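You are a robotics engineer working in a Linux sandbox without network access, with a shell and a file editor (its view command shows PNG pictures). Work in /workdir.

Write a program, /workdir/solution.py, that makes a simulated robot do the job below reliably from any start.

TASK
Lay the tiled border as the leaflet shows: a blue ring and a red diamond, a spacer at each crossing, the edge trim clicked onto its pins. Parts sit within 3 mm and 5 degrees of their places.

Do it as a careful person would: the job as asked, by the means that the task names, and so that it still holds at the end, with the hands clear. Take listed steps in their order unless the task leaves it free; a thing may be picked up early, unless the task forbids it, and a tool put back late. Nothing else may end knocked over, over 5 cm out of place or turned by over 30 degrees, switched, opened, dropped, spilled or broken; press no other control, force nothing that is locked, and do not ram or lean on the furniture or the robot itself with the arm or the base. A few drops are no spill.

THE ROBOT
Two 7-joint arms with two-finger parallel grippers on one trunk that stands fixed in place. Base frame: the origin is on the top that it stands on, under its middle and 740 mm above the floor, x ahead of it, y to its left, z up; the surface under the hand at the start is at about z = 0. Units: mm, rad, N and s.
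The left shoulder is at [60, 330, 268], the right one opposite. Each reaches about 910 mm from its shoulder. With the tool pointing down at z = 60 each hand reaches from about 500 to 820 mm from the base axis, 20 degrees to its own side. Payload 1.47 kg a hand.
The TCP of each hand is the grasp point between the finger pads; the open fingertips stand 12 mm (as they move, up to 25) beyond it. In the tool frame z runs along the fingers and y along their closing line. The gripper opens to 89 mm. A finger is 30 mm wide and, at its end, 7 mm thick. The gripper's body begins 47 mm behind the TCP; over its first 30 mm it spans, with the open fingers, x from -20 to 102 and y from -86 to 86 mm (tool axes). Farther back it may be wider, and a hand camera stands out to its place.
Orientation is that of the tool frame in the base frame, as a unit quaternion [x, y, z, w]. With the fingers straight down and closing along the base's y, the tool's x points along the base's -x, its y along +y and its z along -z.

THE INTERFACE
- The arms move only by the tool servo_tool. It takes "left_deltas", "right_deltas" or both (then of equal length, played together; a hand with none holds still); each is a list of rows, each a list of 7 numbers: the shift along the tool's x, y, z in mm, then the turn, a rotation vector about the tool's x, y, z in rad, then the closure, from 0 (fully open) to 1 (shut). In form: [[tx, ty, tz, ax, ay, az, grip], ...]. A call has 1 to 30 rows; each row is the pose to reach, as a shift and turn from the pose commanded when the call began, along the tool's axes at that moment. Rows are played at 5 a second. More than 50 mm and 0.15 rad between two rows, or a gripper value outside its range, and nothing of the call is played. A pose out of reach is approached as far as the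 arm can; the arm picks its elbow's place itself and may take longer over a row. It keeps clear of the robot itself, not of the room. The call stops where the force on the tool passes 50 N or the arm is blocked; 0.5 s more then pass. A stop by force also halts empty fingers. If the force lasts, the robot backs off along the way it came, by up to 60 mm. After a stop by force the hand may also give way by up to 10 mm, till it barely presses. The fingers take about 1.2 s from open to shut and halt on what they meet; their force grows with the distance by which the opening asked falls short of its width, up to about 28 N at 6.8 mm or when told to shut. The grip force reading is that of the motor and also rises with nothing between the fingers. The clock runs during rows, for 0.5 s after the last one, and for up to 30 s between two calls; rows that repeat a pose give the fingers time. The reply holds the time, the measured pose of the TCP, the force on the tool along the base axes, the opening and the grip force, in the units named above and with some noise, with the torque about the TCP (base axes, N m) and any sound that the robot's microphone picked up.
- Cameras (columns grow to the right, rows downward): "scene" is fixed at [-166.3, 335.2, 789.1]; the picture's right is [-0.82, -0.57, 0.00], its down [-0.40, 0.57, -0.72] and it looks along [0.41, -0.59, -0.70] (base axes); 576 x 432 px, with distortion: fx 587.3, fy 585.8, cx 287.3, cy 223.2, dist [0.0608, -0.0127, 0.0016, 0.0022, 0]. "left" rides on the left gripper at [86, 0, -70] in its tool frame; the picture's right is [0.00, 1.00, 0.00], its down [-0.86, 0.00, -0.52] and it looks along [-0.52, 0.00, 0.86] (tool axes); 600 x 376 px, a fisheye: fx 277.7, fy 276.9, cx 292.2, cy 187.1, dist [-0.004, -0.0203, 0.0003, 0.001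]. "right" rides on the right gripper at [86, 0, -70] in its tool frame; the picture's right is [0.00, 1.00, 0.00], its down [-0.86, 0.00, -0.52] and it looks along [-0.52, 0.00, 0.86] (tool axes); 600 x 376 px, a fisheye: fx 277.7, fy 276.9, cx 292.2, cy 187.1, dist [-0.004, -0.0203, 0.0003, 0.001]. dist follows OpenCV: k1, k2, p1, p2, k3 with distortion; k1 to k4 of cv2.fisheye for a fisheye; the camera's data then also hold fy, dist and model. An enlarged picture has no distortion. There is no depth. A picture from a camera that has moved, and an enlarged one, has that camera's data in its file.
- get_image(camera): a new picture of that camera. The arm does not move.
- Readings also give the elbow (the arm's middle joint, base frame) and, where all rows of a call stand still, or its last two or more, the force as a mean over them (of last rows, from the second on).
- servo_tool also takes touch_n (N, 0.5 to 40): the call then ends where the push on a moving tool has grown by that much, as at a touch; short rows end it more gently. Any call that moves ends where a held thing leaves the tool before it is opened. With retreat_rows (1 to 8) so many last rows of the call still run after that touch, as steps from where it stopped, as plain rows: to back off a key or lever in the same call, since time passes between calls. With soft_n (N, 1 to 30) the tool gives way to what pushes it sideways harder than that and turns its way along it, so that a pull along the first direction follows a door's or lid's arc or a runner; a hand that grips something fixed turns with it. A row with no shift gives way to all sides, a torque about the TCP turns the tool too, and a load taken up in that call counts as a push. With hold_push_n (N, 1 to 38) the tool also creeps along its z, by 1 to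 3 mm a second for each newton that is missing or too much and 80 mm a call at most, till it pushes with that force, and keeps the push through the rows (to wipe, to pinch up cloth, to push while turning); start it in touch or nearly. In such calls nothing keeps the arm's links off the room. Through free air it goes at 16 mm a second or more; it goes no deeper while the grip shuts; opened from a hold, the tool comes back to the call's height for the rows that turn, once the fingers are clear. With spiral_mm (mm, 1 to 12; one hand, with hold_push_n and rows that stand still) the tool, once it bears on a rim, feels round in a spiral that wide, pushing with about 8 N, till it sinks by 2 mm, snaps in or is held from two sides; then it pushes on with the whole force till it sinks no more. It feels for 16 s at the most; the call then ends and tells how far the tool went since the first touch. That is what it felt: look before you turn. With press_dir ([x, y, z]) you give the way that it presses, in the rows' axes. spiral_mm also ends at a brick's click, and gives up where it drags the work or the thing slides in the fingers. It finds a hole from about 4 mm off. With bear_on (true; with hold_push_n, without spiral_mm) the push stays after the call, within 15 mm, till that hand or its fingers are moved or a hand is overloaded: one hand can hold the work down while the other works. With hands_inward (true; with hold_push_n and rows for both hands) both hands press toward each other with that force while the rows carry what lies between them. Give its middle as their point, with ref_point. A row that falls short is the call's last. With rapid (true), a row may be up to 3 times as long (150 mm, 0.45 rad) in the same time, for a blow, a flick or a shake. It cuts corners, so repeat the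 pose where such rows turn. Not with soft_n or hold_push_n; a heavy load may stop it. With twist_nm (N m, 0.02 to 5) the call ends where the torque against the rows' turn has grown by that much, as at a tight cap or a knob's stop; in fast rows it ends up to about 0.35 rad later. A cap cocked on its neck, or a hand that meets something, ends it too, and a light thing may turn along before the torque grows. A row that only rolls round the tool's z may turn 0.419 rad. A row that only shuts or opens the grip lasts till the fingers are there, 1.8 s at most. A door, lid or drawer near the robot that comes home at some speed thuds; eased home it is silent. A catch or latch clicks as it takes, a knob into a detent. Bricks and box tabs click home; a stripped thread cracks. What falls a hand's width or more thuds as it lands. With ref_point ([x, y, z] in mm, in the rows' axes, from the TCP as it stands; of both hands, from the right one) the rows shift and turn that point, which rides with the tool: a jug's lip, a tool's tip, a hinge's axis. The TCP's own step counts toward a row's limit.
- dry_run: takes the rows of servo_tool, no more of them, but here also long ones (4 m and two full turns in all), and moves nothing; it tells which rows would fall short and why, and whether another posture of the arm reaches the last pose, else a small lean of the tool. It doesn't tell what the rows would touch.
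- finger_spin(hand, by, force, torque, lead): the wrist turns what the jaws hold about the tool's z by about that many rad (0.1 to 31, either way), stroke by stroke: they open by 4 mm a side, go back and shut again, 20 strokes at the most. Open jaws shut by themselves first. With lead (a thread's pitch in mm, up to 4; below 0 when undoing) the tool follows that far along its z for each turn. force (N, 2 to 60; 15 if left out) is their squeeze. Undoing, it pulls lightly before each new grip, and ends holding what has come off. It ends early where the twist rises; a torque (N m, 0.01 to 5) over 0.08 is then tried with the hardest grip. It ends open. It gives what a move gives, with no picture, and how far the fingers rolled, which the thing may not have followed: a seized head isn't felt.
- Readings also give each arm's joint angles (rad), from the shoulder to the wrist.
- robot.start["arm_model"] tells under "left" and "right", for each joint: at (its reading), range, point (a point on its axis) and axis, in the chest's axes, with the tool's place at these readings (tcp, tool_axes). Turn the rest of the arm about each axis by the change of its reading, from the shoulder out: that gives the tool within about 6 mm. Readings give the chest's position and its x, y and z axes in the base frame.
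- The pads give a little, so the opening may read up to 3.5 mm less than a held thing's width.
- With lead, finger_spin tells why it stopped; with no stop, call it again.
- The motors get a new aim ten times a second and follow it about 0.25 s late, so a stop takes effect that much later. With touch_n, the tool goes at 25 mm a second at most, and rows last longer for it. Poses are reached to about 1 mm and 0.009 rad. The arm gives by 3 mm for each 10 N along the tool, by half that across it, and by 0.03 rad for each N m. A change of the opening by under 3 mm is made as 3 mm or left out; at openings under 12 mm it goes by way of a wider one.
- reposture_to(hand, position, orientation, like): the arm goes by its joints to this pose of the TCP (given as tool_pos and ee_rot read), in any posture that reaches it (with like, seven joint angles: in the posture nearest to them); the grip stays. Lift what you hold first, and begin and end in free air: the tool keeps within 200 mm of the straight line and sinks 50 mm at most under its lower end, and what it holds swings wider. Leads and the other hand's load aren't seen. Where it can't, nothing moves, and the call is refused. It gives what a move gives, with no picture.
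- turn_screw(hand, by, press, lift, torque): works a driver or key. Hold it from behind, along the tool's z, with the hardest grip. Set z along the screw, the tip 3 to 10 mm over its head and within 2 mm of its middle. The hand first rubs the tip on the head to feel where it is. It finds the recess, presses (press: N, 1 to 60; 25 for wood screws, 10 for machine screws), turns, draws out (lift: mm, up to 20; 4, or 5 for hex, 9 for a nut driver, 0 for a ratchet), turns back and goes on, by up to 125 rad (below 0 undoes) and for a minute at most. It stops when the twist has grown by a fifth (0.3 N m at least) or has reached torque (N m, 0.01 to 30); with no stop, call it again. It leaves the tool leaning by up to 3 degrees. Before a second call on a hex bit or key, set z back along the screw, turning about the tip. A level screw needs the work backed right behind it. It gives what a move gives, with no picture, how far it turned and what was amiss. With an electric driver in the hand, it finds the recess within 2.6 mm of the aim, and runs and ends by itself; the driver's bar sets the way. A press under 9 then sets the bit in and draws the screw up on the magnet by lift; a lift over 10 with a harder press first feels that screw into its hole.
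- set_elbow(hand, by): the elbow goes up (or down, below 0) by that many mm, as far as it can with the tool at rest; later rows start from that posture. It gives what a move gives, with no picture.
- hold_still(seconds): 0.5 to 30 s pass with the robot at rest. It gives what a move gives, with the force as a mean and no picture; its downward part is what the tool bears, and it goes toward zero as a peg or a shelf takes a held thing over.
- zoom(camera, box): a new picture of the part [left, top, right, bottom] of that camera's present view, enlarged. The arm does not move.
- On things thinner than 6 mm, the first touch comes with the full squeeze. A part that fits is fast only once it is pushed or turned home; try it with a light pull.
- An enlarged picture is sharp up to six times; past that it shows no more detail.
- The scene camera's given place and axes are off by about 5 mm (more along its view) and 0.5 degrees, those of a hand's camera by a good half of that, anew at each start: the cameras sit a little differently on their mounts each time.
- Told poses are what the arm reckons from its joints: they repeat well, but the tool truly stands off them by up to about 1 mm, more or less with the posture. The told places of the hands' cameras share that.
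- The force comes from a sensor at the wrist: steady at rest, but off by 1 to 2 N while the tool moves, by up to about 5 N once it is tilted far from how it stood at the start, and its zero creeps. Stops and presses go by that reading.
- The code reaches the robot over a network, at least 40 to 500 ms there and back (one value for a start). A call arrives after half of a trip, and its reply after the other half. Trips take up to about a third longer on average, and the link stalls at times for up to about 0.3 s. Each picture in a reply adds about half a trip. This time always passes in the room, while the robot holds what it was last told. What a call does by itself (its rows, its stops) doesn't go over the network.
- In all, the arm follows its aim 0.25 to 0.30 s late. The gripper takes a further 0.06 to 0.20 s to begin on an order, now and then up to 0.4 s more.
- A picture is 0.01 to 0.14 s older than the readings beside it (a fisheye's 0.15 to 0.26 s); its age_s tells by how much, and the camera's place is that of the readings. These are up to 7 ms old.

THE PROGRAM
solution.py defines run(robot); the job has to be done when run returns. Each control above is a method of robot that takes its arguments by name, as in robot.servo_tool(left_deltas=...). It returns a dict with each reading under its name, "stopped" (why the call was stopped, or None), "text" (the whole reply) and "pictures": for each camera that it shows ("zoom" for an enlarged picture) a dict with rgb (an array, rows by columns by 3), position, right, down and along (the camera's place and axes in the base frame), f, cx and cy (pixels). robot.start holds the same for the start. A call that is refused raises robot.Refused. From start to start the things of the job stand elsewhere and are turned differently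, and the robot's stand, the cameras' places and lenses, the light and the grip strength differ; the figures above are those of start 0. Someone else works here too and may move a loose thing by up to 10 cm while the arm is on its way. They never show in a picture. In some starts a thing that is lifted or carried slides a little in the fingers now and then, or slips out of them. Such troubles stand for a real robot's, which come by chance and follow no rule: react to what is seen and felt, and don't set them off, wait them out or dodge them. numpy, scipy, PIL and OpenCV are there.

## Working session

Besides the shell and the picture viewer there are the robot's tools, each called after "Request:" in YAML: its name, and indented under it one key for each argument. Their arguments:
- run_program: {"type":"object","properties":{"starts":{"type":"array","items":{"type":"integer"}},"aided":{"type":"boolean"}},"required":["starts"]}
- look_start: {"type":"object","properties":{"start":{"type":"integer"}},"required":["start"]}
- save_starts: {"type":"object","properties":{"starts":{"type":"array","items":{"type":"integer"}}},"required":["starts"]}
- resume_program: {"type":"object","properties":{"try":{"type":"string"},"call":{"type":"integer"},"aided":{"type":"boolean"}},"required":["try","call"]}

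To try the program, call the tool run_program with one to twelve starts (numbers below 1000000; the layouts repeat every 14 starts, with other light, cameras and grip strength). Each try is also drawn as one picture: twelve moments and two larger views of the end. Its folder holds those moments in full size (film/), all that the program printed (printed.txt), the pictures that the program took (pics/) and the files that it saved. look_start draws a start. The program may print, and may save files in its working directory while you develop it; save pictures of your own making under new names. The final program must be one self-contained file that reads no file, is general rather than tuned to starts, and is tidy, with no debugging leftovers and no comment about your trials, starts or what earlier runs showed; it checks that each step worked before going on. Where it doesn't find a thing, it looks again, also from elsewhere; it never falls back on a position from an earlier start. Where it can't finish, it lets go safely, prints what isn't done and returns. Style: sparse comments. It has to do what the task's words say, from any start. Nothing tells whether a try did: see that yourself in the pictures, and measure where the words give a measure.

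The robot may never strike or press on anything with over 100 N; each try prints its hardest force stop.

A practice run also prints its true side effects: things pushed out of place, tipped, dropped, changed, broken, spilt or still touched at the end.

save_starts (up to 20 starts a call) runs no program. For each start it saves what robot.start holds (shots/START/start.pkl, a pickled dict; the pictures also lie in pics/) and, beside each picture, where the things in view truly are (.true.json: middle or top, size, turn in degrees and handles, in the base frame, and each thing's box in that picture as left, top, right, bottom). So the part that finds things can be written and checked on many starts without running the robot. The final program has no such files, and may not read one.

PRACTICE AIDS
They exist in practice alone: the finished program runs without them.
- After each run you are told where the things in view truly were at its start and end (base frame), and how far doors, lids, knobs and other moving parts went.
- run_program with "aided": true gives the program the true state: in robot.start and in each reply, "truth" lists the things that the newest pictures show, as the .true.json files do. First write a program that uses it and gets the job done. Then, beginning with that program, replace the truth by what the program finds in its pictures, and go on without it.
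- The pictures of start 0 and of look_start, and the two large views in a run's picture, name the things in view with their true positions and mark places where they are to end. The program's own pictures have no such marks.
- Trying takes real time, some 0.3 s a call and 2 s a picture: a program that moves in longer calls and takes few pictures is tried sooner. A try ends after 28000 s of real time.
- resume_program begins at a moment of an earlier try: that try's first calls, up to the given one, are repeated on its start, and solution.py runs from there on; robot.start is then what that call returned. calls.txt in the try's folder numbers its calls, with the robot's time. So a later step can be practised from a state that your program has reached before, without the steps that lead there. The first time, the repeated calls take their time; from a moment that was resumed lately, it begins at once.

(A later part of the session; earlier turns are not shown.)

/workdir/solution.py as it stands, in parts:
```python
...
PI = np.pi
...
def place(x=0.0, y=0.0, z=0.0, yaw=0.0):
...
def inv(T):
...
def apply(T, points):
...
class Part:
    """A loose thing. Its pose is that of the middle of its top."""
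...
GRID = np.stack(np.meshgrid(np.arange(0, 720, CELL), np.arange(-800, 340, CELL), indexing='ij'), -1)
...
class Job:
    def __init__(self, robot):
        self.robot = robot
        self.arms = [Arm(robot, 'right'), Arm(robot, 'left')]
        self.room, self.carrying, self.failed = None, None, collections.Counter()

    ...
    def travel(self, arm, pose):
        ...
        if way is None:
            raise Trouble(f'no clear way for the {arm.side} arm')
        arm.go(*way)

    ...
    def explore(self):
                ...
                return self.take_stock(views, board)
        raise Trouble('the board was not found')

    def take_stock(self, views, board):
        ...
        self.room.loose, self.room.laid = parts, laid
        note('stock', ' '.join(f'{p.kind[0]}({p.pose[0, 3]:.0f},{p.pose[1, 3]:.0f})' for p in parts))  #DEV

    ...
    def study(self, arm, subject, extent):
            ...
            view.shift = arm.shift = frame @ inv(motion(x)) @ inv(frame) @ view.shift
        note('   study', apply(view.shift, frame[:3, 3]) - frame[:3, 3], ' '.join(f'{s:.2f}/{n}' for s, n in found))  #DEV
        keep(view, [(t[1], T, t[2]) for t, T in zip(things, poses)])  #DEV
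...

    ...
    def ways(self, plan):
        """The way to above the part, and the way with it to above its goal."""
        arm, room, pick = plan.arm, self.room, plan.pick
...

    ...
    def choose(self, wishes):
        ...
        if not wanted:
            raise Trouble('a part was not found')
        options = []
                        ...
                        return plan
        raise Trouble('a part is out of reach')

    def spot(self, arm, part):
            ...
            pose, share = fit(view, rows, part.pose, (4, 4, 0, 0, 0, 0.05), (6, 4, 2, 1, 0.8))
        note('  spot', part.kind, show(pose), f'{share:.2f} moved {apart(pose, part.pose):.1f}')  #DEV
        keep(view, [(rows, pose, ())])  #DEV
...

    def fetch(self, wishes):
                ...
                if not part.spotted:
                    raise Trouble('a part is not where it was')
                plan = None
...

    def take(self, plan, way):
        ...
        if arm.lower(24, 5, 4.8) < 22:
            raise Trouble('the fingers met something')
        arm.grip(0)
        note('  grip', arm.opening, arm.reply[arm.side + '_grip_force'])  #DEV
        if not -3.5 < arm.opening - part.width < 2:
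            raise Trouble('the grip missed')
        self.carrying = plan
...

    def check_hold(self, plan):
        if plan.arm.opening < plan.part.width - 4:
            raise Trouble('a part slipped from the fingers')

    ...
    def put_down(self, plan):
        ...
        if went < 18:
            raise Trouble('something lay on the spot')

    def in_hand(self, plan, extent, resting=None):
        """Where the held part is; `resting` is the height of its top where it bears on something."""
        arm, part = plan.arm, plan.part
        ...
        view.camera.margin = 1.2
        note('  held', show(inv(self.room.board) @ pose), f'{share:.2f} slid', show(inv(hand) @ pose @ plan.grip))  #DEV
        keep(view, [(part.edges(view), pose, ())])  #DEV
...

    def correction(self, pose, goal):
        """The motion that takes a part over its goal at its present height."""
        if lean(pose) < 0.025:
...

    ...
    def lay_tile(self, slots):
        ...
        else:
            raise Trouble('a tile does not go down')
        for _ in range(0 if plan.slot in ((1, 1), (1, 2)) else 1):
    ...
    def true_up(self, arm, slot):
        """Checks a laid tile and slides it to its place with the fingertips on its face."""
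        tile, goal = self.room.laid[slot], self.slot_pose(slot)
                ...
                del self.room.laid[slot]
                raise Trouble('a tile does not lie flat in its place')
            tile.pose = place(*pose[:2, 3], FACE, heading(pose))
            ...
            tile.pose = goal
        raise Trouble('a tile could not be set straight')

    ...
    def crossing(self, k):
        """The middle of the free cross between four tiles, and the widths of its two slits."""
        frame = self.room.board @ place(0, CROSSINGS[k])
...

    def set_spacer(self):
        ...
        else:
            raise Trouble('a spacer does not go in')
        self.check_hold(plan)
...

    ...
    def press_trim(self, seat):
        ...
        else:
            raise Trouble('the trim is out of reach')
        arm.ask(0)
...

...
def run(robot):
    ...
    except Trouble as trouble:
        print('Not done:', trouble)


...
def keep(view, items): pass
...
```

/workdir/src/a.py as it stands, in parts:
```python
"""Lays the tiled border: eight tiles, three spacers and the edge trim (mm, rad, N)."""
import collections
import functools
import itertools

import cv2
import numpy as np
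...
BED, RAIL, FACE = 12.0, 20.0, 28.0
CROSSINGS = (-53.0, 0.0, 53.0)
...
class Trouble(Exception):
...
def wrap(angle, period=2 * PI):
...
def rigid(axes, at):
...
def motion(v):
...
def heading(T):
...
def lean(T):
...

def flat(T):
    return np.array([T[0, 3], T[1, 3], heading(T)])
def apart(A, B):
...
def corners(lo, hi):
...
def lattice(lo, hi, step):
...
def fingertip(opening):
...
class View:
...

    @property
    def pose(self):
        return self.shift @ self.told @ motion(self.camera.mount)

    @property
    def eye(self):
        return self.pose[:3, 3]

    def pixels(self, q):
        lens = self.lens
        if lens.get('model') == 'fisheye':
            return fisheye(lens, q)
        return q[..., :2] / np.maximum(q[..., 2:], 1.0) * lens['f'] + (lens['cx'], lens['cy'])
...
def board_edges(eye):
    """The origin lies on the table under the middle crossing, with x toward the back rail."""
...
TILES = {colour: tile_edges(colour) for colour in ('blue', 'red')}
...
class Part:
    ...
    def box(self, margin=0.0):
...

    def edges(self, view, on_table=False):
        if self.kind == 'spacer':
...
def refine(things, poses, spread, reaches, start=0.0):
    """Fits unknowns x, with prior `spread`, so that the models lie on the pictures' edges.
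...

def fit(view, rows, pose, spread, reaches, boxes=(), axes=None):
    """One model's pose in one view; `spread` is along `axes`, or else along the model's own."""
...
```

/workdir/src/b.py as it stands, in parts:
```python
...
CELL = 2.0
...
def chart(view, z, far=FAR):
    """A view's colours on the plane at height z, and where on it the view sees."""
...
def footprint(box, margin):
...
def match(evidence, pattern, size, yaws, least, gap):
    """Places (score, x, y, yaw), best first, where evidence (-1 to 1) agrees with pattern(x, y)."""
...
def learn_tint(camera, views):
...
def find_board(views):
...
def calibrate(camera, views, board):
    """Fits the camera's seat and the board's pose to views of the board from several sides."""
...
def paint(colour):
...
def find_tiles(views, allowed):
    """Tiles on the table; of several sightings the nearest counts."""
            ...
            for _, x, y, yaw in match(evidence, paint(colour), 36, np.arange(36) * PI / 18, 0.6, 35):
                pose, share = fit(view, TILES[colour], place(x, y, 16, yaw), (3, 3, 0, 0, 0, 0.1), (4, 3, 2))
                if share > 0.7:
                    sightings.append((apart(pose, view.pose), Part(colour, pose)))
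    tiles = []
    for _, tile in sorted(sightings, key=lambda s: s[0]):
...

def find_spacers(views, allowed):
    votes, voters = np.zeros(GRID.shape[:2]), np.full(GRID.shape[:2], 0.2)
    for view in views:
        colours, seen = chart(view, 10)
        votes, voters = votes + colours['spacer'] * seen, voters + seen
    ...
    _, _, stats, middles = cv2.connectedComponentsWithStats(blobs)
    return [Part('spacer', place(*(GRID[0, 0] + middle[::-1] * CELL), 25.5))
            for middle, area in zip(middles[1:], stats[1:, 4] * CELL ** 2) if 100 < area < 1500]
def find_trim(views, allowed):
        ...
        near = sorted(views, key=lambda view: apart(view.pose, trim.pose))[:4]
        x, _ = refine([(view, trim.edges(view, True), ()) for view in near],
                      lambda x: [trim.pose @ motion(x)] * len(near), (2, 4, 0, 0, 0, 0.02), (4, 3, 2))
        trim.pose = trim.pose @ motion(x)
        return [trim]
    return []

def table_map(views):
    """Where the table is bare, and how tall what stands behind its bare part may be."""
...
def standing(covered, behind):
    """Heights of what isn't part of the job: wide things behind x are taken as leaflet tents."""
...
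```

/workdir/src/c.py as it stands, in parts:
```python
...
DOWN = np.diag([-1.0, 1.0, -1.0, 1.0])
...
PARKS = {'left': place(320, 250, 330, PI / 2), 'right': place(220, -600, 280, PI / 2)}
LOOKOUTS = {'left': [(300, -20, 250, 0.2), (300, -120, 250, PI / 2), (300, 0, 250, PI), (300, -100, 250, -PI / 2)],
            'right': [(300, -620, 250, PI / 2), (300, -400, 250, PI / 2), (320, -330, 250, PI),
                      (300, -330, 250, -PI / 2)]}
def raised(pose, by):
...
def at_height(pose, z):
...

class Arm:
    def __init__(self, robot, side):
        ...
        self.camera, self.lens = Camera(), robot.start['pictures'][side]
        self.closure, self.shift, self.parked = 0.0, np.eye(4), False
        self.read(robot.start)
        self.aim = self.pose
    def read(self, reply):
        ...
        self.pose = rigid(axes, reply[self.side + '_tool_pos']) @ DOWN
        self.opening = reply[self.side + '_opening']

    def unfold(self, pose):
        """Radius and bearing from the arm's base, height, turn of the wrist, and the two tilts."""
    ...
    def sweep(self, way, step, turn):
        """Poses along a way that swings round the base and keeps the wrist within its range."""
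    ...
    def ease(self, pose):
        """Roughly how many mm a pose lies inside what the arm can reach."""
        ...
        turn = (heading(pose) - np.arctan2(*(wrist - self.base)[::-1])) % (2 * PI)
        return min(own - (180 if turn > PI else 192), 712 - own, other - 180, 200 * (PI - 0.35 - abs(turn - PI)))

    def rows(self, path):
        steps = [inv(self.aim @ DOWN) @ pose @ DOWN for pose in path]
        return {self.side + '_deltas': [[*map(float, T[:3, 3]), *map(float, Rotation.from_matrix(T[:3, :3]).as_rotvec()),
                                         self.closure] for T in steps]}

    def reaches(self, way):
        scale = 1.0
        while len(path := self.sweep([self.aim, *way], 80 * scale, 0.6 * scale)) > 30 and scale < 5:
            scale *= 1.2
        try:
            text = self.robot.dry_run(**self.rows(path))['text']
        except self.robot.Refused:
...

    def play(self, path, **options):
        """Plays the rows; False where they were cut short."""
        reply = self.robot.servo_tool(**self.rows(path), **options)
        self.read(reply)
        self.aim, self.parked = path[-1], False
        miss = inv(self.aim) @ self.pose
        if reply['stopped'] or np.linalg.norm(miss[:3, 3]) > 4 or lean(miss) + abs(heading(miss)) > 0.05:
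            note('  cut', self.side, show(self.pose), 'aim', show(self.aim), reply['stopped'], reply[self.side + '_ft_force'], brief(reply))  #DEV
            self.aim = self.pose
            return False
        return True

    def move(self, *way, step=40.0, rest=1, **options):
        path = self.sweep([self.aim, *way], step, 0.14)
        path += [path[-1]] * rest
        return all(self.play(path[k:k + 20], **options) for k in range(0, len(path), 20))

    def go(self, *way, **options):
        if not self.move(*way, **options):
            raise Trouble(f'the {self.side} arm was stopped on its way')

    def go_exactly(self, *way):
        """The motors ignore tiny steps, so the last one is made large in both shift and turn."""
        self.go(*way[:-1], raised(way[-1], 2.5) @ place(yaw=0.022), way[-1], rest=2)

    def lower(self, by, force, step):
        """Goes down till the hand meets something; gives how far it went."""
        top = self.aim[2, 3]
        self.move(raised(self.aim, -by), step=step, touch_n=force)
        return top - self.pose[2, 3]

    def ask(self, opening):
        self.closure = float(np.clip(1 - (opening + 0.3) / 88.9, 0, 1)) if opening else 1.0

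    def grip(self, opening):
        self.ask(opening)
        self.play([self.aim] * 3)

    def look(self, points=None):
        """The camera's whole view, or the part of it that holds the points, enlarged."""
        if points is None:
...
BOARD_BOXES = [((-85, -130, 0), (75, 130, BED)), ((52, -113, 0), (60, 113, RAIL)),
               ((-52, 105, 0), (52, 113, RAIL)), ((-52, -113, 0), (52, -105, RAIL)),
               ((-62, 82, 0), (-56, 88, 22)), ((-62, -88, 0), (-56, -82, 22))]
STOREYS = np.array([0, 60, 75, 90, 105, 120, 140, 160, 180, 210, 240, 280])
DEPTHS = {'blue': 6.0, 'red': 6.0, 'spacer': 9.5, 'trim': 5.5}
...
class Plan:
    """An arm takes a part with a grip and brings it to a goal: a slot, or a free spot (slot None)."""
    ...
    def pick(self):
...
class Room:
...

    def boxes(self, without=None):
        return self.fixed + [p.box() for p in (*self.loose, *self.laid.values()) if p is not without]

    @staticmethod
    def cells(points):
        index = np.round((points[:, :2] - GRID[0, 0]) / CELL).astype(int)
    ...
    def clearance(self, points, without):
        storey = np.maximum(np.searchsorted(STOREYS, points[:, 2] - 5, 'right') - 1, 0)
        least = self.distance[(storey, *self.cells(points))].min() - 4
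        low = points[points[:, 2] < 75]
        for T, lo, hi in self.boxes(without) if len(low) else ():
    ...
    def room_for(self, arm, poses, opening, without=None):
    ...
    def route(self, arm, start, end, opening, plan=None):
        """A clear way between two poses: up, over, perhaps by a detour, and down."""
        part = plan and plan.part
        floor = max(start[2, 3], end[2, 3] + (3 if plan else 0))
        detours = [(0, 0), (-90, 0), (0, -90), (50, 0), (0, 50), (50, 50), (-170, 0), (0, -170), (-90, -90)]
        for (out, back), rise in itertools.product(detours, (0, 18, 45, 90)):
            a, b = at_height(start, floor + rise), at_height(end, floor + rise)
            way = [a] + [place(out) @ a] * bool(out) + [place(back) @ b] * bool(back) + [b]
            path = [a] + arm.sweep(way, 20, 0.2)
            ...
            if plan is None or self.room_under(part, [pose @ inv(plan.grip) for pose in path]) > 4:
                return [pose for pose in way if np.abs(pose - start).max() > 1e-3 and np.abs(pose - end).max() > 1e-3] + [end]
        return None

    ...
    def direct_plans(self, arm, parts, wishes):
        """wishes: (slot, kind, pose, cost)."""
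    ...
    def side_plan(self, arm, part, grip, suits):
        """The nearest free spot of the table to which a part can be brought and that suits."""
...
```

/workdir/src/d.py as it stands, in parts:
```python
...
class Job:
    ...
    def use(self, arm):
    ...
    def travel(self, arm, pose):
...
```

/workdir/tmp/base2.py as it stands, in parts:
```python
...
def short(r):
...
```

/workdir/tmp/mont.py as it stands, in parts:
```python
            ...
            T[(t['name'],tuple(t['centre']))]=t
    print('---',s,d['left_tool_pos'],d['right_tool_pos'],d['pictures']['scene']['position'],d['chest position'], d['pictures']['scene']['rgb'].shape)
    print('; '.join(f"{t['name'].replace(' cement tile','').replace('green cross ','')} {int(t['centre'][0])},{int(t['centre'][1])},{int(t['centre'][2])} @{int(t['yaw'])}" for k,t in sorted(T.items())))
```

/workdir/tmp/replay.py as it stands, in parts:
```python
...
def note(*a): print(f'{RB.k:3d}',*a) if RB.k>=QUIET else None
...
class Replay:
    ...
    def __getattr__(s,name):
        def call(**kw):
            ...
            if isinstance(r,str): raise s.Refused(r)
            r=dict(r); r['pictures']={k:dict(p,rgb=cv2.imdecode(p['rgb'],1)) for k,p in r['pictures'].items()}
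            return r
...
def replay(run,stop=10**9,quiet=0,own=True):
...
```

View /workdir/tmp/g1.png

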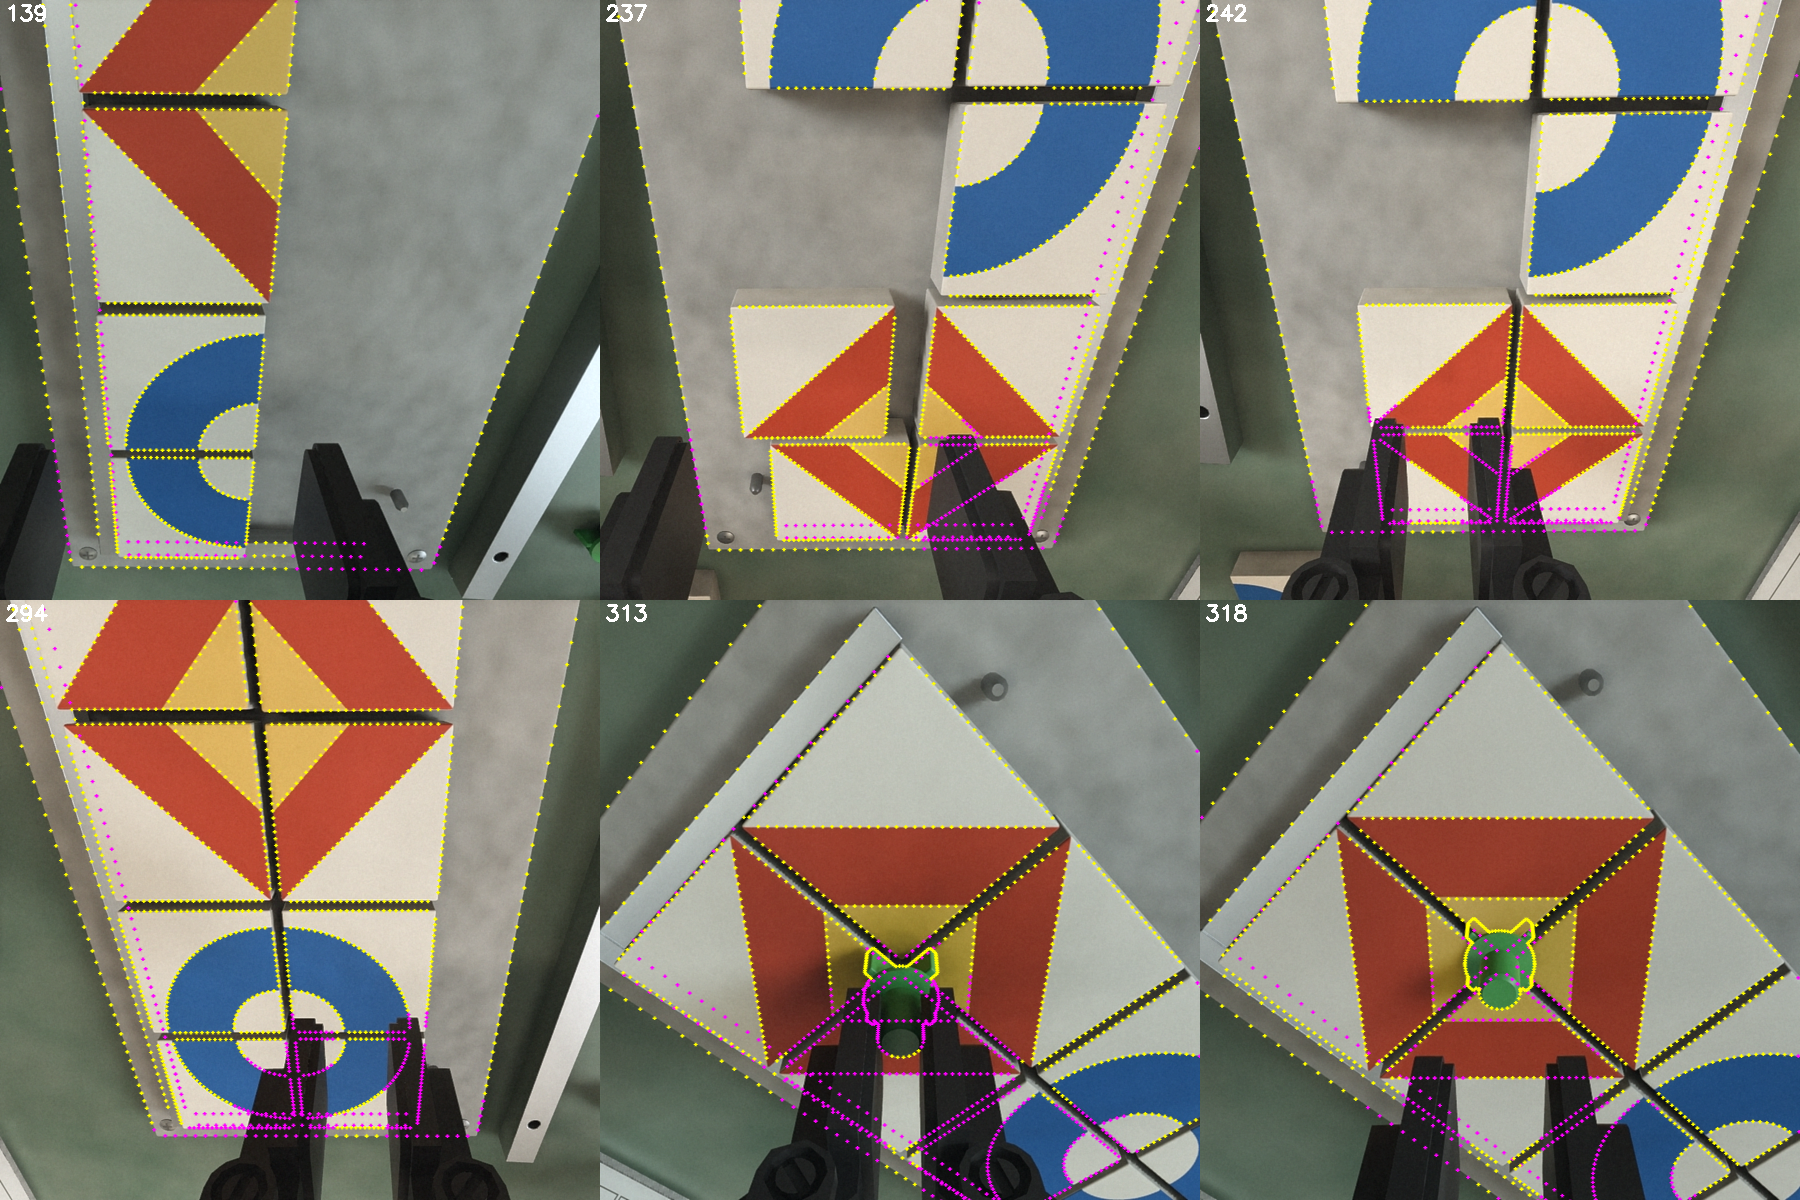

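```bash
cd /workdir && cat > tmp/state.py <<'EOF'
# usage: state.py RUN K : dumps the job's state after K calls, for resume experiments (build.sh exp)
import sys
args=sys.argv[1:]; sys.argv=sys.argv[:1]
exec(open('/workdir/tmp/replay.py').read())
import zlib,base64
job=replay(args[0],int(args[1]),10**9)
room=job.room
heights=np.zeros(GRID.shape[:2],np.float32)
for z,d in zip(STOREYS,room.distance): heights[d==0]=z+1
P=lambda p:(p.kind,p.pose)
c=job.carrying
st=dict(board=room.board,heights=heights,bare=room.bare,loose=[P(p) for p in room.loose],laid={k:P(p) for k,p in room.laid.items()},
  arms={a.side:dict(cam=dict(a.camera.__dict__),closure=a.closure,shift=a.shift,parked=a.parked,aim=a.aim) for a in job.arms},
  carrying=c and (c.arm.side,P(c.part),c.grip,c.goal,c.slot))
st['start']={k:v for k,v in RB.start.items() if k!='pictures'}
st['start']['pictures']={s:{k:v for k,v in p.items() if k!='rgb'} for s,p in RB.start['pictures'].items()}
for n,kw,r in RB.rec[:RB.k]:
    if isinstance(r,dict) and 'left_tool_pos' in r: st['start'].update({k:v for k,v in r.items() if k!='pictures'})
open('/workdir/src/state.py','w').write('_STATE = %r\n'%base64.b64encode(zlib.compress(pickle.dumps(st))))
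print('laid',list(room.laid),'carrying',c and (c.arm.side,c.part.kind,c.slot))
EOF
cat > src/y.py <<'EOF'


# ---- restoring a state for experiments
def restore(robot):
    import zlib, base64
    st = pickle.loads(zlib.decompress(base64.b64decode(_STATE)))
    robot.start = st['start']
    job = Job(robot)
    job.room = Room(st['board'], st['heights'], st['bare'])
    job.room.loose = [Part(*p) for p in st['loose']]
    job.room.laid = {k: Part(*p) for k, p in st['laid'].items()}
    for arm in job.arms:
        a = st['arms'][arm.side]
        arm.camera.__dict__.update(a['cam'])
        arm.closure, arm.shift, arm.parked, arm.aim = a['closure'], a['shift'], a['parked'], a['aim']
    if st['carrying']:
        side, part, grip, goal, slot = st['carrying']
        job.carrying = Plan([a for a in job.arms if a.side == side][0], Part(*part), grip, goal, slot)
    return job
def _run(robot):
    experiment(restore(robot))
EOF
cat > build.sh <<'EOF'
#!/bin/bash
cd /workdir
if [ "$1" = final ]; then cat src/[abcd].py | grep -v '#DEV' > solution.py
elif [ "$1" = exp ]; then cat src/[abcd].py src/z.py src/state.py src/y.py src/x.py > solution.py
else cat src/[abcd].py src/z.py > solution.py; fi
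python3 -m py_compile solution.py && wc -l solution.py
EOF
python3 - <<'EOF'
s=open('/workdir/src/c.py').read()
old=s[s.index("    def rows(self, path):"):s.index("    def reaches(")]
new='''    def rows(self, path):
        rows, last = [], np.zeros(3)
        for pose in path:
            step = inv(self.aim @ DOWN) @ pose @ DOWN
            turn = Rotation.from_matrix(step[:3, :3]).as_rotvec()
            other_way = turn * (1 - 2 * PI / max(np.linalg.norm(turn), 1e-9))
            last = min(turn, other_way, key=lambda v: np.linalg.norm(v - last))
            rows.append([*map(float, step[:3, 3]), *map(float, last), self.closure])
        return {self.side + '_deltas': rows}

'''
s=s.replace(old,new)
open('/workdir/src/c.py','w').write(s)
EOF
python3 tmp/state.py 013 312 2>&1 | tail -2; sed -n 310,315p runs/013_start0/calls.txt | cut -c1-200; head -3 runs/013_start0/calls.txt | cut -c1-200
cat > src/x.py <<'EOF'
def experiment(job):
    plan = job.carrying; arm = plan.arm
    foot = place(z=-25.5)
    for offset in ((0.6, 0), (1.0, 0), (1.5, 0), (0, 0.6), (0, 1.0), (0, -1.5), (0.8, 0.8), (2.2, 0)):
        pose = job.in_hand(plan, (48, 48))
        goal = place(*offset) @ plan.goal
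        aim = job.correction(pose @ foot, goal @ foot) @ arm.aim
        arm.go_exactly(aim)
        pose = job.in_hand(plan, (48, 48))
        note('OFFSET', offset, 'real', apply(inv(plan.goal), (pose @ foot)[:3, 3]))
        drop = pose[2, 3] - goal[2, 3]
        went = arm.lower(drop + 2.5, 3, 1.3)
        note('  down', round(went, 1), 'of', round(drop, 1))
        if went < drop - 2:
            went += arm.lower(6, 8, 1.3)
            note('  down 8N', round(went, 1))
        if went < drop - 2:
            z = arm.pose[2, 3]
            arm.play([arm.aim] * 6, hold_push_n=8, spiral_mm=2)
            note('  spiral', z - arm.pose[2, 3], brief(arm.reply))
        try: job.in_hand(plan, (48, 48))
        except Trouble as t: note(t)
        arm.aim = arm.pose
        arm.move(at_height(arm.aim, aim[2, 3]), step=4)
    r = job.robot
    for a in job.arms:
        for by in (200, -60, 200):
            t = a.reply['time_s']
            rep = r.set_elbow(hand=a.side, by=by); a.read(rep)
            note('elbow', a.side, by, rep[a.side + '_elbow'], rep[a.side + '_joint angles'], show(a.pose), rep['time_s'], brief(rep))
EOF
./build.sh exp
```

```text
replay ends at 312 zoom
laid [(0, 0), (0, 3), (0, 1), (0, 2), (1, 3), (1, 0), (1, 1), (1, 2)] carrying ('left', 'spacer', 0)
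310 487.5 s servo_tool
311 488.8 s servo_tool
312 492.0 s servo_tool
313 492.2 s zoom
314 494.2 s servo_tool
315 497.3 s servo_tool
1 3.3 s servo_tool
2 4.9 s servo_tool
3 5.1 s get_image
1381 solution.py
```

Request:
resume_program:
  try: "013_start0"
  call: 312

```text
start 0: the program ran to its end; ended at 587 s after 61 calls; force stops 0; side effects: tb spacer1 is still touched; picture: runs/014_start0/film.png
truly, at the start (base frame, mm): blue cement tile middle [381.0, -54.0, 8.0], turned -10.0 degrees; blue cement tile middle [215.0, -500.0, 8.0], turned -68.0 degrees; blue cement tile middle [271.0, 63.0, 8.0], turned 74.0 degrees; blue cement tile middle [194.0, -414.0, 8.0], turned -179.0 degrees; red cement tile middle [402.0, -422.0, 8.0], turned 85.0 degrees; red cement tile middle [289.0, -38.0, 8.0], turned 157.0 degrees; red cement tile middle [285.0, -420.0, 8.0], turned -2.0 degrees; red cement tile middle [383.0, 71.0, 8.0], turned -107.0 degrees; green cross spacer middle [143.0, -113.0, 13.0], turned -90.0 degrees; green cross spacer middle [117.0, -57.0, 13.0], turned -96.0 degrees; green cross spacer middle [215.0, -47.0, 13.0], turned -63.0 degrees; front edge trim middle [189.0, -198.0, 8.0], turned -94.0 degrees; leaflet middle [562.0, -228.0, 133.0], turned -92.0 degrees; chrome cover dome middle [275.0, 190.0, 12.0], turned -90.0 degrees; red handwheel middle [360.0, 230.0, 11.0], turned -90.0 degrees; brass bonnet middle [190.0, 205.0, 29.0], turned -90.0 degrees
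truly, at the end (base frame, mm): blue cement tile middle [331.0, -150.0, 20.0], turned -180.0 degrees; blue cement tile middle [278.0, -151.0, 20.0], turned -90.0 degrees; blue cement tile middle [332.0, -204.0, 20.0], turned 90.0 degrees; blue cement tile middle [278.0, -204.0, 20.0], turned 0.0 degrees; red cement tile middle [277.0, -255.0, 20.0], turned -90.0 degrees; red cement tile middle [332.0, -310.0, 20.0], turned 90.0 degrees; red cement tile middle [277.0, -310.0, 20.0], turned -1.0 degrees; red cement tile middle [332.0, -255.0, 20.0], turned -179.0 degrees; green cross spacer middle [143.0, -113.0, 13.0], turned -90.0 degrees; green cross spacer middle [305.0, -284.0, 39.0], turned -90.0 degrees; green cross spacer middle [215.0, -47.0, 13.0], turned -63.0 degrees; front edge trim middle [189.0, -198.0, 8.0], turned -94.0 degrees; leaflet middle [562.0, -228.0, 133.0], turned -92.0 degrees
```

```bash
cd /workdir && grep -v "study\| cut " runs/014_start0/log.txt | cut -c1-330
```

```text
  1   held [0.46 -52.24 55.26 y0.61 l1.1] 0.97 slid [0.45 -0.63 -1.03 y0.14 l1.1]
  3   held [0.59 -53.33 55.19 y-0.03 l0.9] 0.97 slid [0.76 -0.02 -0.38 y0.12 l0.3]
  3 OFFSET (0.6, 0) real [  0.9    0.25 -14.8 ]
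  4   down 5.0 of 10.7
  5   down 8N 11.1
  6   held [0.83 -53.10 45.48 y-0.13 l1.2] 0.55 slid [-0.63 0.15 0.48 y-0.14 l0.4]
  8   held [0.67 -52.92 56.34 y-0.04 l1.0] 0.99 slid [0.50 -0.07 -0.22 y0.12 l0.3]
 10   held [1.09 -53.65 57.21 y0.52 l1.4] 1.00 slid [-0.22 -0.00 -0.17 y0.21 l0.4]
 10 OFFSET (1.0, 0) real [  1.61   0.07 -12.78]
 11   down 12.9 of 12.7
 12   held [0.66 -53.42 43.50 y0.40 l2.2] 0.48 slid [-0.83 -0.03 0.43 y-0.12 l0.8]
 12 a part has shifted in the fingers
 14   held [0.64 -53.11 56.06 y0.40 l1.2] 0.97 slid [0.23 0.06 -0.15 y-0.10 l0.2]
 16   held [1.49 -53.81 55.47 y0.23 l1.0] 0.99 slid [0.06 -0.12 -0.00 y0.46 l0.1]
 16 OFFSET (1.5, 0) real [  1.84  -0.2  -14.53]
 17   down 4.7 of 11.0
 18   down 8N 4.9
 19   spiral 8.200000000000003 the left tool went since the first touch: [-0.5, 1.5, -8.5] | stopped in row 6 (left hand): it sank and bears again, or is held from two sides; the commanded pose is now the measured one
 20   held [1.40 -52.89 42.87 y0.29 l1.9] 0.50 slid [-0.64 -0.08 0.45 y0.48 l1.2]
 22   held [1.62 -52.69 55.36 y0.28 l1.4] 1.00 slid [0.30 0.04 -0.42 y-0.01 l0.5]
 24   held [-0.77 -53.61 56.13 y-0.23 l1.4] 0.96 slid [0.17 -0.09 0.11 y-0.48 l0.1]
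 24 OFFSET (0, 0.6) real [ -0.29   0.15 -13.87]
 25   down 4.7 of 11.6
 26   down 8N 4.9
 27   spiral 8.5 the left tool went since the first touch: [-0.3, 1.0, -8.2] | stopped in row 6 (left hand): it sank and bears again, or is held from two sides; the commanded pose is now the measured one
 28   held [-1.46 -52.93 43.06 y-0.29 l2.0] 0.45 slid [-0.52 0.22 0.12 y0.08 l1.3]
 28 a part has shifted in the fingers
 30   held [-1.46 -53.03 57.12 y-0.34 l1.9] 0.94 slid [-0.37 0.03 -0.08 y0.08 l1.2]
 32   held [-0.08 -52.83 57.05 y0.09 l0.1] 0.93 slid [0.34 0.06 -0.24 y0.08 l0.1]
 32 OFFSET (0, 1.0) real [  0.06   0.42 -12.95]
 33   down 13.2 of 12.6
 34   held [-0.15 -52.79 43.33 y0.01 l0.3] 0.57 slid [-0.65 -0.18 0.58 y-0.12 l0.3]
 36   held [-0.97 -52.96 55.20 y0.42 l0.2] 0.96 slid [0.37 -0.01 -0.04 y0.43 l0.1]
 38   held [0.34 -54.59 55.23 y-0.62 l0.1] 0.96 slid [0.01 0.25 0.29 y-0.59 l0.1]
 38 OFFSET (0, -1.5) real [  0.54  -1.32 -14.77]
 39   down 4.4 of 10.7
 40   down 8N 4.4
 41   spiral 0.3999999999999915 the left tool went since the first touch: [-0.6, 0.9, -0.4]
 42   held [2.47 -56.23 51.91 y-0.39 l0.8] 0.85 slid [-0.22 0.14 0.12 y0.59 l0.2]
 44   held [2.10 -55.11 52.37 y0.40 l0.5] 0.94 slid [-0.27 -0.28 0.34 y0.24 l0.3]
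 46   held [0.66 -51.81 50.41 y0.92 l0.6] 0.94 slid [-0.21 0.12 -0.04 y0.69 l0.1]
 46 OFFSET (0.8, 0.8) real [  1.06   1.5  -19.58]
 47   down 9.2 of 5.9
 48   held [0.82 -52.19 43.31 y-1.19 l1.5] 0.52 slid [-0.42 -0.49 0.21 y-2.10 l0.9]
 50   held [0.89 -51.74 50.61 y0.07 l0.5] 0.91 slid [0.30 0.48 -0.08 y1.33 l1.0]
 52   held [2.15 -53.56 51.30 y0.21 l1.1] 0.93 slid [-0.13 0.19 -0.22 y0.24 l0.7]
 52 OFFSET (2.2, 0) real [  2.69  -0.04 -18.69]
 53   down 9.1 of 6.8
 54   held [2.17 -53.38 42.98 y0.10 l2.1] 0.56 slid [-0.63 -0.13 0.41 y-0.14 l1.1]
 56 elbow right 200 [-46.9, -268.8, 539.1] [-0.648, -0.593, -0.304, 2.402, -0.175, 1.318, 0.71] [221.90 -600.10 279.70 y90.16 l0.2] 578.5 right hand out of reach, approached as far as the arm can: row 1
 57 elbow right -60 [-145.0, -388.8, 475.8] [0.106, -0.915, -0.789, 2.36, -0.6, 1.532, 1.148] [221.60 -600.50 279.80 y90.16 l0.1] 580.2 
 58 elbow right 200 [-31.9, -257.2, 542.0] [-0.766, -0.576, -0.209, 2.403, -0.12, 1.309, 0.654] [222.00 -599.80 279.80 y90.32 l0.2] 582.0 right hand out of reach, approached as far as the arm can: row 1
 59 elbow left 200 [176.9, 112.2, 433.8] [1.04, 0.806, 0.182, 1.358, -0.108, 0.958, -1.159] [310.20 -278.50 66.30 y43.43 l3.0] 583.2 left hand out of reach, approached as far as the arm can: row 1
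 60 elbow left -60 [271.0, 149.9, 375.9] [0.545, 1.103, 1.035, 1.306, -0.916, 1.197, -0.78] [310.20 -278.40 66.20 y43.58 l3.0] 584.9 
 61 elbow left 200 [188.0, 116.0, 431.1] [0.974, 0.819, 0.276, 1.353, -0.19, 0.969, -1.117] [310.60 -278.60 66.40 y43.43 l3.0] 586.5 left hand out of reach, approached as far as the arm can: row 1
 61 END sim [586.5] real 148 cpu 3 {'zoom': (24, 25), 'servo_tool': (31, 109), 'set_elbow': (6, 12)}
```

```bash
cd /workdir && cat > src/x.py <<'EOF'
def experiment(job):
    right, left = job.arms
    left.go(raised(left.aim, 60))
    rng = np.random.default_rng(1)
    def trial(arm, base):
        for name in 'ABCDE':
            errs = []
            for k in range(7):
                t = place(*rng.uniform(-1, 1, 2)) @ base @ place(yaw=rng.uniform(-.006, .006))
                w = lambda a: t @ place(yaw=a)
                way = {'A': [raised(t, 3), t, t], 'B': [raised(t, 2.5) @ place(yaw=.022), t, t, t],
                       'C': [raised(t, 2.5), t, w(.012), t, t], 'D': [raised(t, 2.5), w(-.012), w(.012), w(-.012), t, t],
                       'E': [raised(t, 2.5), t, w(.022), t, t]}[name]
                arm.play([raised(arm.aim, 2.5)] + way)
                e = arm.pose[:3, 3] - t[:3, 3]
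                errs.append([*e, np.degrees(wrap(heading(arm.pose) - heading(t)))])
            note(arm.side, name, 'mean', np.mean(errs, 0), 'std', np.std(errs, 0))
    trial(left, left.aim)
    job.use(right)
    job.travel(right, place(330, -250, 120, PI / 2))
    trial(right, right.aim)
EOF
./build.sh exp
```

```text
1372 solution.py
```

Request:
resume_program:
  try: "013_start0"
  call: 312

```text
start 0: the program ran to its end; ended at 561 s after 37 calls; force stops 0; side effects: tb spacer1 is still touched; picture: runs/015_start0/film.png
truly, at the start (base frame, mm): blue cement tile middle [381.0, -54.0, 8.0], turned -10.0 degrees; blue cement tile middle [215.0, -500.0, 8.0], turned -68.0 degrees; blue cement tile middle [271.0, 63.0, 8.0], turned 74.0 degrees; blue cement tile middle [194.0, -414.0, 8.0], turned -179.0 degrees; red cement tile middle [402.0, -422.0, 8.0], turned 85.0 degrees; red cement tile middle [289.0, -38.0, 8.0], turned 157.0 degrees; red cement tile middle [285.0, -420.0, 8.0], turned -2.0 degrees; red cement tile middle [383.0, 71.0, 8.0], turned -107.0 degrees; green cross spacer middle [143.0, -113.0, 13.0], turned -90.0 degrees; green cross spacer middle [117.0, -57.0, 13.0], turned -96.0 degrees; green cross spacer middle [215.0, -47.0, 13.0], turned -63.0 degrees; front edge trim middle [189.0, -198.0, 8.0], turned -94.0 degrees; leaflet middle [562.0, -228.0, 133.0], turned -92.0 degrees; chrome cover dome middle [275.0, 190.0, 12.0], turned -90.0 degrees; red handwheel middle [360.0, 230.0, 11.0], turned -90.0 degrees; brass bonnet middle [190.0, 205.0, 29.0], turned -90.0 degrees
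truly, at the end (base frame, mm): blue cement tile middle [331.0, -150.0, 20.0], turned -180.0 degrees; blue cement tile middle [278.0, -151.0, 20.0], turned -90.0 degrees; blue cement tile middle [332.0, -204.0, 20.0], turned 90.0 degrees; blue cement tile middle [278.0, -204.0, 20.0], turned 0.0 degrees; red cement tile middle [278.0, -257.0, 20.0], turned -90.0 degrees; red cement tile middle [332.0, -310.0, 20.0], turned 90.0 degrees; red cement tile middle [279.0, -310.0, 20.0], turned 0.0 degrees; red cement tile middle [332.0, -257.0, 20.0], turned -180.0 degrees; green cross spacer middle [143.0, -113.0, 13.0], turned -90.0 degrees; green cross spacer middle [307.0, -282.0, 280.0], turned -89.0 degrees; green cross spacer middle [215.0, -47.0, 13.0], turned -63.0 degrees; front edge trim middle [189.0, -198.0, 8.0], turned -94.0 degrees; leaflet middle [562.0, -228.0, 133.0], turned -92.0 degrees
Traceback (most recent call last):
  File "solution.py", line 1326, in run
    try: _run(r)
         ~~~~^^^
  File "solution.py", line 1351, in _run
    experiment(restore(robot))
    ~~~~~~~~~~^^^^^^^^^^^^^^^^
  File "solution.py", line 1370, in experiment
    job.use(right)
    ~~~~~~~^^^^^^^
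  File "solution.py", line 839, in use
    self.travel(other, PARKS[other.side])
    ~~~~~~~~~~~^^^^^^^^^^^^^^^^^^^^^^^^^^
  File "solution.py", line 851, in travel
    arm.go(*way)
    ~~~~~~^^^^^^
  File "solution.py", line 637, in go
    raise Trouble(f'the {self.side} arm was stopped on its way')
<run_path>.Trouble: the left arm was stopped on its way
```

```bash
cd /workdir && cat runs/015*/log.txt | cut -c1-200
```

```text
  8 left A mean [-0.18  0.82 -1.21  0.22] std [0.4  0.33 0.18 0.13]
 15 left B mean [-0.27  0.8  -1.14  0.3 ] std [0.14 0.27 0.25 0.1 ]
 22 left C mean [-0.26  0.59 -1.26  0.25] std [0.31 0.15 0.3  0.11]
 29 left D mean [-0.12  0.38 -1.51  0.04] std [0.17 0.2  0.2  0.1 ]
 36 left E mean [-0.04  0.68 -1.29  0.28] std [0.22 0.27 0.39 0.12]
 37   cut left [311.80 -276.90 308.20 y46.01 l0.3] aim [363.70 185.10 330.00 y82.61 l0.0] None [0.0, 0.4, -0.1] left hand out of reach, approached as far as the arm can: row 5 (row 5: the arm is stret
Traceback (most recent call last):
  File "solution.py", line 1326, in run
    try: _run(r)
         ~~~~^^^
  File "solution.py", line 1351, in _run
    experiment(restore(robot))
    ~~~~~~~~~~^^^^^^^^^^^^^^^^
  File "solution.py", line 1370, in experiment
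    job.use(right)
    ~~~~~~~^^^^^^^
  File "solution.py", line 839, in use
    self.travel(other, PARKS[other.side])
    ~~~~~~~~~~~^^^^^^^^^^^^^^^^^^^^^^^^^^
  File "solution.py", line 851, in travel
    arm.go(*way)
    ~~~~~~^^^^^^
  File "solution.py", line 637, in go
    raise Trouble(f'the {self.side} arm was stopped on its way')
<run_path>.Trouble: the left arm was stopped on its way
 37 END sim [561.2] real 88 cpu 0 {'servo_tool': (37, 88)}
```

```bash
cd /workdir && cp -r src src_v1 && python3 - <<'EOF'
s=open('src/a.py').read()
old=s[s.index("def fit(view, rows"):]
new='''def fit(views, part, pose, spread, reaches, boxes=(), axes=None, on_table=False):
    """A part's pose and the share of its edges found; `spread` is along `axes`, or else along its own."""
    frame = pose if axes is None else rigid(axes[:3, :3], pose[:3, 3])
    rest = inv(frame) @ pose
    x, found = refine([(view, part.edges(view, on_table), boxes) for view in views],
                      lambda x: [frame @ motion(x) @ rest] * len(views), spread, reaches)
    count = sum(n for _, n in found)
    return frame @ motion(x) @ rest, sum(share * n for share, n in found) / count if count > 20 else 0.0


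def best_fit(views, part, guesses, *args, enough=0.85, **options):
    best = (part.pose, 0.0)
    for guess in guesses:
        best = max(best, fit(views, part, guess, *args, **options), key=lambda f: f[1])
        if best[1] > enough:
            break
    return best
'''
s=s.replace(old,new)
s=s.replace('''    def edges(self, view, on_table=False):''','''    @property
    def on_table(self):
        return lean(self.pose) < 1e-3 and abs(self.pose[2, 3] - self.height) < 0.1

    def edges(self, view, on_table=False):''')
s=s.replace('''def flat(T):''','''def levelled(T, z):
    return place(*T[:2, 3], z, heading(T))


def flat(T):''')
open('src/a.py','w').write(s)

s=open('src/b.py').read()
s=s.replace('''                pose, share = fit(view, TILES[colour], place(x, y, 16, yaw), (3, 3, 0, 0, 0, 0.1), (4, 3, 2))
                if share > 0.7:
                    sightings.append((apart(pose, view.pose), Part(colour, pose)))
''','''                tile = Part(colour, place(x, y, 16, yaw))
                tile.pose, share = fit([view], tile, tile.pose, (3, 3, 0, 0, 0, 0.1), (4, 3, 2))
                if share > 0.7:
                    sightings.append((apart(tile.pose, view.pose), tile))
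''')
s=s.replace('''        x, _ = refine([(view, trim.edges(view, True), ()) for view in near],
                      lambda x: [trim.pose @ motion(x)] * len(near), (2, 4, 0, 0, 0, 0.02), (4, 3, 2))
        trim.pose = trim.pose @ motion(x)
''','''        trim.pose, _ = fit(near, trim, trim.pose, (2, 4, 0, 0, 0, 0.02), (4, 3, 2), on_table=True)
''')
s=s.replace('''def table_map(views):''','''def tile_guesses(views, colour, allowed):
    guesses = []
    for view, z in itertools.product(views, (16, 28, 42)):
        colours, seen = chart(view, z)
        evidence = (2 * colours[colour] - 1) * (seen & allowed)
        guesses += [(score, place(x, y, z, yaw))
                    for score, x, y, yaw in match(evidence, paint(colour), 36, np.arange(36) * PI / 18, 0.4, 25)]
    return [pose for _, pose in sorted(guesses, key=lambda g: -g[0])]


def spacer_guesses(views, allowed):
    guesses = []
    for z in (0, BED, FACE):
        for spacer in find_spacers(views, allowed, z + 10):
            guesses += [spacer.pose @ place(yaw=k * PI / 8) for k in range(4)]
            guesses += [spacer.pose @ place(z=-17, yaw=k * PI / 6) @ motion(np.array([13, 0, 0, 0, PI / 2, 0]))
                        @ place(yaw=PI / 4) for k in range(12)]
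    return guesses


def find_lost(views, lost, others):
    """Where a part has got to, near its last pose and lying in any way; None where it isn't seen."""
    allowed = np.linalg.norm(GRID - lost.pose[:2, 3], axis=-1) < (260 if lost.kind == 'trim' else 160)
    kin = [other for other in others if other.kind == lost.kind]
    if lost.kind in TILES:
        guesses = tile_guesses(views, lost.kind, allowed)
    elif lost.kind == 'spacer':
        guesses = spacer_guesses(views, allowed & ~np.any([footprint(other.box(), 2) for other in kin], 0))
    else:
        guesses = [trim.pose for trim in find_trim(views, allowed)]

    def new(pose):
        return all(np.linalg.norm(pose[:3, 3] - other.pose[:3, 3]) > 13 for other in kin)

    best = (None, 0.6)
    for guess in list(filter(new, guesses))[:48]:
        pose, share = fit(views, lost, guess, (4, 4, 4, 0.2, 0.2, 0.2), (7, 5, 3, 2, 1, 0.8), on_table=True)
        if share > best[1] and new(pose):
            best = pose, share
        if best[1] > 0.88:
            break
    note('  lost', lost.kind, len(guesses), best[0] is not None and show(best[0]), round(best[1], 2))  #DEV
    for view in views: keep(view, [(lost.edges(view, True), best[0], ())] * (best[0] is not None))  #DEV
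    return best[0]


def table_map(views):''')
s=s.replace('''def find_spacers(views, allowed):''','''def find_spacers(views, allowed, z=10):''')
s=s.replace("chart(view, 10)","chart(view, z)").replace("* CELL), 25.5))","* CELL), z + 15.5))")
open('src/b.py','w').write(s)

s=open('src/c.py').read()
s=s.replace('''        self.closure, self.shift, self.parked = 0.0, np.eye(4), False
''','''        self.closure, self.shift, self.parked, self.snaps = 0.0, np.eye(4), False, 0
''')
s=s.replace('''        self.opening = reply[self.side + '_opening']
''','''        self.opening = reply[self.side + '_opening']
        self.snaps += bool(re.search(r'heard:.*(snap|click)', reply['text']))
''')
s=s.replace('''        return min(own - (180 if turn > PI else 192), 712 - own, other - 180, 200 * (PI - 0.35 - abs(turn - PI)))
''','''        return min(own - (180 if turn > PI else 192), 712 - np.hypot(own, pose[2, 3] - 25), other - 180,
                   200 * (PI - 0.35 - abs(turn - PI)))
''')
old=s[s.index("    def play(self"):s.index("    def ask(self")]
new='''    def play(self, path, **options):
        """Plays the rows; False where they were cut short."""
        reply = self.robot.servo_tool(**self.rows(path), **options)
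        self.read(reply)
        self.aim, self.parked = path[-1], False
        miss = inv(self.aim) @ self.pose
        shift, turn = np.linalg.norm(miss[:3, 3]), lean(miss) + abs(heading(miss))
        if reply['stopped'] and 'touch_n' not in options or not reply['stopped'] and (shift > 4 or turn > .05): note('  cut', self.side, show(self.pose), 'aim', show(self.aim), reply[self.side + '_ft_force'], brief(reply))  #DEV
        if reply['stopped'] or shift > 1.8 or turn > 0.025:
            self.aim = self.pose
        return not reply['stopped'] and shift < 4 and turn < 0.05

    def move(self, *way, step=40.0, rest=1, **options):
        path = self.sweep([self.aim, *way], step, 0.14)
        path += [path[-1]] * rest
        return all(self.play(path[k:k + 20], **options) for k in range(0, len(path), 20))

    def go(self, *way, **options):
        if not self.move(*way, **options):
            raise Trouble(f'the {self.side} arm was stopped on its way')

    def go_exactly(self, *way):
        """The motors ignore tiny steps, so the last one is made large in both shift and turn."""
        self.go(*way[:-1], raised(way[-1], 2.5) @ place(yaw=0.022), way[-1], rest=2)

    def hop_to(self, goal, slack, lift=0.0):
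        """Hops till the hand's readings, not just its aim, agree with the goal."""
        for _ in range(4):
            miss, turn = goal[:2, 3] - self.pose[:2, 3], wrap(heading(goal) - heading(self.pose))
            if np.linalg.norm(miss) < slack and abs(turn) < 0.007:
                return
            turn, z = turn * (abs(turn) > 0.005), self.aim[2, 3] + lift
            aim = at_height(swivelled(self.aim, turn), z) + place(*miss) - np.eye(4)
            self.go(raised(self.aim, 2.5), raised(swivelled(aim, 0.015 * np.sign(turn)), 2.5), aim, rest=2)
            lift = 0.0

    def lower(self, by, force, step, up=(0, 0, 1)):
        """Goes down till the hand meets something; gives how far it went."""
        top = self.aim
        done = self.move(place(*np.multiply(up, -by)) @ top, step=step, touch_n=force)
        went = (top[:3, 3] - self.pose[:3, 3]) @ up
        if not done:
            self.aim = place(*np.multiply(up, -went)) @ top
        return went

    def keep_elbow_up(self):
        out, elbow = self.pose[:2, 3] - self.base, self.reply[self.side + '_elbow'][:2] - self.base
        if abs(out[0] * elbow[1] - out[1] * elbow[0]) > 95 * np.linalg.norm(out):
            self.read(self.robot.set_elbow(hand=self.side, by=200))
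            note('  elbow', self.side, elbow + self.base, self.reply[self.side + '_elbow'])  #DEV
            self.aim = self.pose

'''
s=s.replace(old,new)
s=s.replace('''class Arm:''','''def swivelled(pose, by):
    return rigid(place(yaw=by)[:3, :3] @ pose[:3, :3], pose[:3, 3])


class Arm:''')
s=s.replace("aim = at_height(swivelled(self.aim, turn), z) + place(*miss) - np.eye(4)","aim = place(*miss, lift) @ swivelled(self.aim, turn)").replace("turn, z = turn * (abs(turn) > 0.005), self.aim[2, 3] + lift","turn *= abs(turn) > 0.005")
s=s.replace('''        floor = max(start[2, 3], end[2, 3] + (3 if plan else 0))
''','''        floor = min(max(start[2, 3], end[2, 3] + (3 if plan else 0)), 160)
''')
s=s.replace('''            a, b = at_height(start, floor + rise), at_height(end, floor + rise)
''','''            a, b = (at_height(pose, max(pose[2, 3], floor + rise)) for pose in (start, end))
''')
s=s.replace('''                return [pose for pose in way if np.abs(pose - start).max() > 1e-3 and np.abs(pose - end).max() > 1e-3] + [end]
''','''                return [pose for pose in way if not np.allclose(pose, start) and not np.allclose(pose, end)] + [end]
''')
s=s.replace('''        least = self.distance[(storey, *self.cells(points))].min() - 4
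''','''        least = self.distance[(storey, *self.cells(points))].min() - 4 if points[:, 2].min() > -0.1 else -1
''')
s=s.replace('''    def boxes(self, without=None):
        return self.fixed + [p.box() for p in (*self.loose, *self.laid.values()) if p is not without]
''','''    @property
    def parts(self):
        return [*self.loose, *self.laid.values()]

    def boxes(self, without=None):
        return self.fixed + [part.box() for part in self.parts if part is not without]
''')
s=s.replace('''    @property
    def hover(self):''','''    @property
    def up(self):
        """The way out from the pick: as steep as the plane of the jaws allows."""
        closing = self.pick[:3, 1]
        up = (0, 0, 1) - closing * closing[2]
        return up / np.linalg.norm(up)

    def above(self, by):
        return place(*self.up * by) @ self.pick

    @property
    def hover(self):''')
open('src/c.py','w').write(s)
s=open('src/a.py').read()
s=s.replace("import itertools\n","import itertools\nimport re\n")
open('src/a.py','w').write(s)
EOF
cat > src/d.py <<'EOF'


# ---------------------------------------------------------------- the job

ROWS = (26.85, -26.9)
COLUMNS = (-79.9, -26.65, 26.65, 79.9)
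SLID_IN = ((1, 1), (1, 2))
ORDER = ([(0, column) for column in range(4)], [(1, 0), (1, 3)], SLID_IN)
COUNTS = {'blue': 4, 'red': 4, 'spacer': 3, 'trim': 1}
NUDGES = ((0, 0, 0), (-22, 30, 0.15), (10, -25, -0.1))


class Job:
    def __init__(self, robot):
        self.robot = robot
        self.arms = [Arm(robot, 'right'), Arm(robot, 'left')]
        self.room = self.carrying = self.lost = None
        self.failed, self.crooked = collections.Counter(), set()
        self.searches, self.unsure, self.disturbed, self.clicked, self.inspected = 0, False, False, False, False

    # ------------------------------------------------------------ getting about

    def use(self, arm):
        for other in self.arms:
            if other is not arm and not other.parked:
                self.travel(other, PARKS[other.side])
                other.keep_elbow_up()
                other.parked = True

    def travel(self, arm, pose):
        start = arm.aim
        if self.room is None or min(start[2, 3], pose[2, 3]) > 230:
            top = max(start[2, 3], pose[2, 3])
            way = [at_height(start, top)] * bool(top > start[2, 3] + 80) + [pose]
        else:
            way = self.room.route(arm, start, pose, 88.9 * (1 - arm.closure))
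        if way is None:
            raise Trouble(f'no clear way for the {arm.side} arm')
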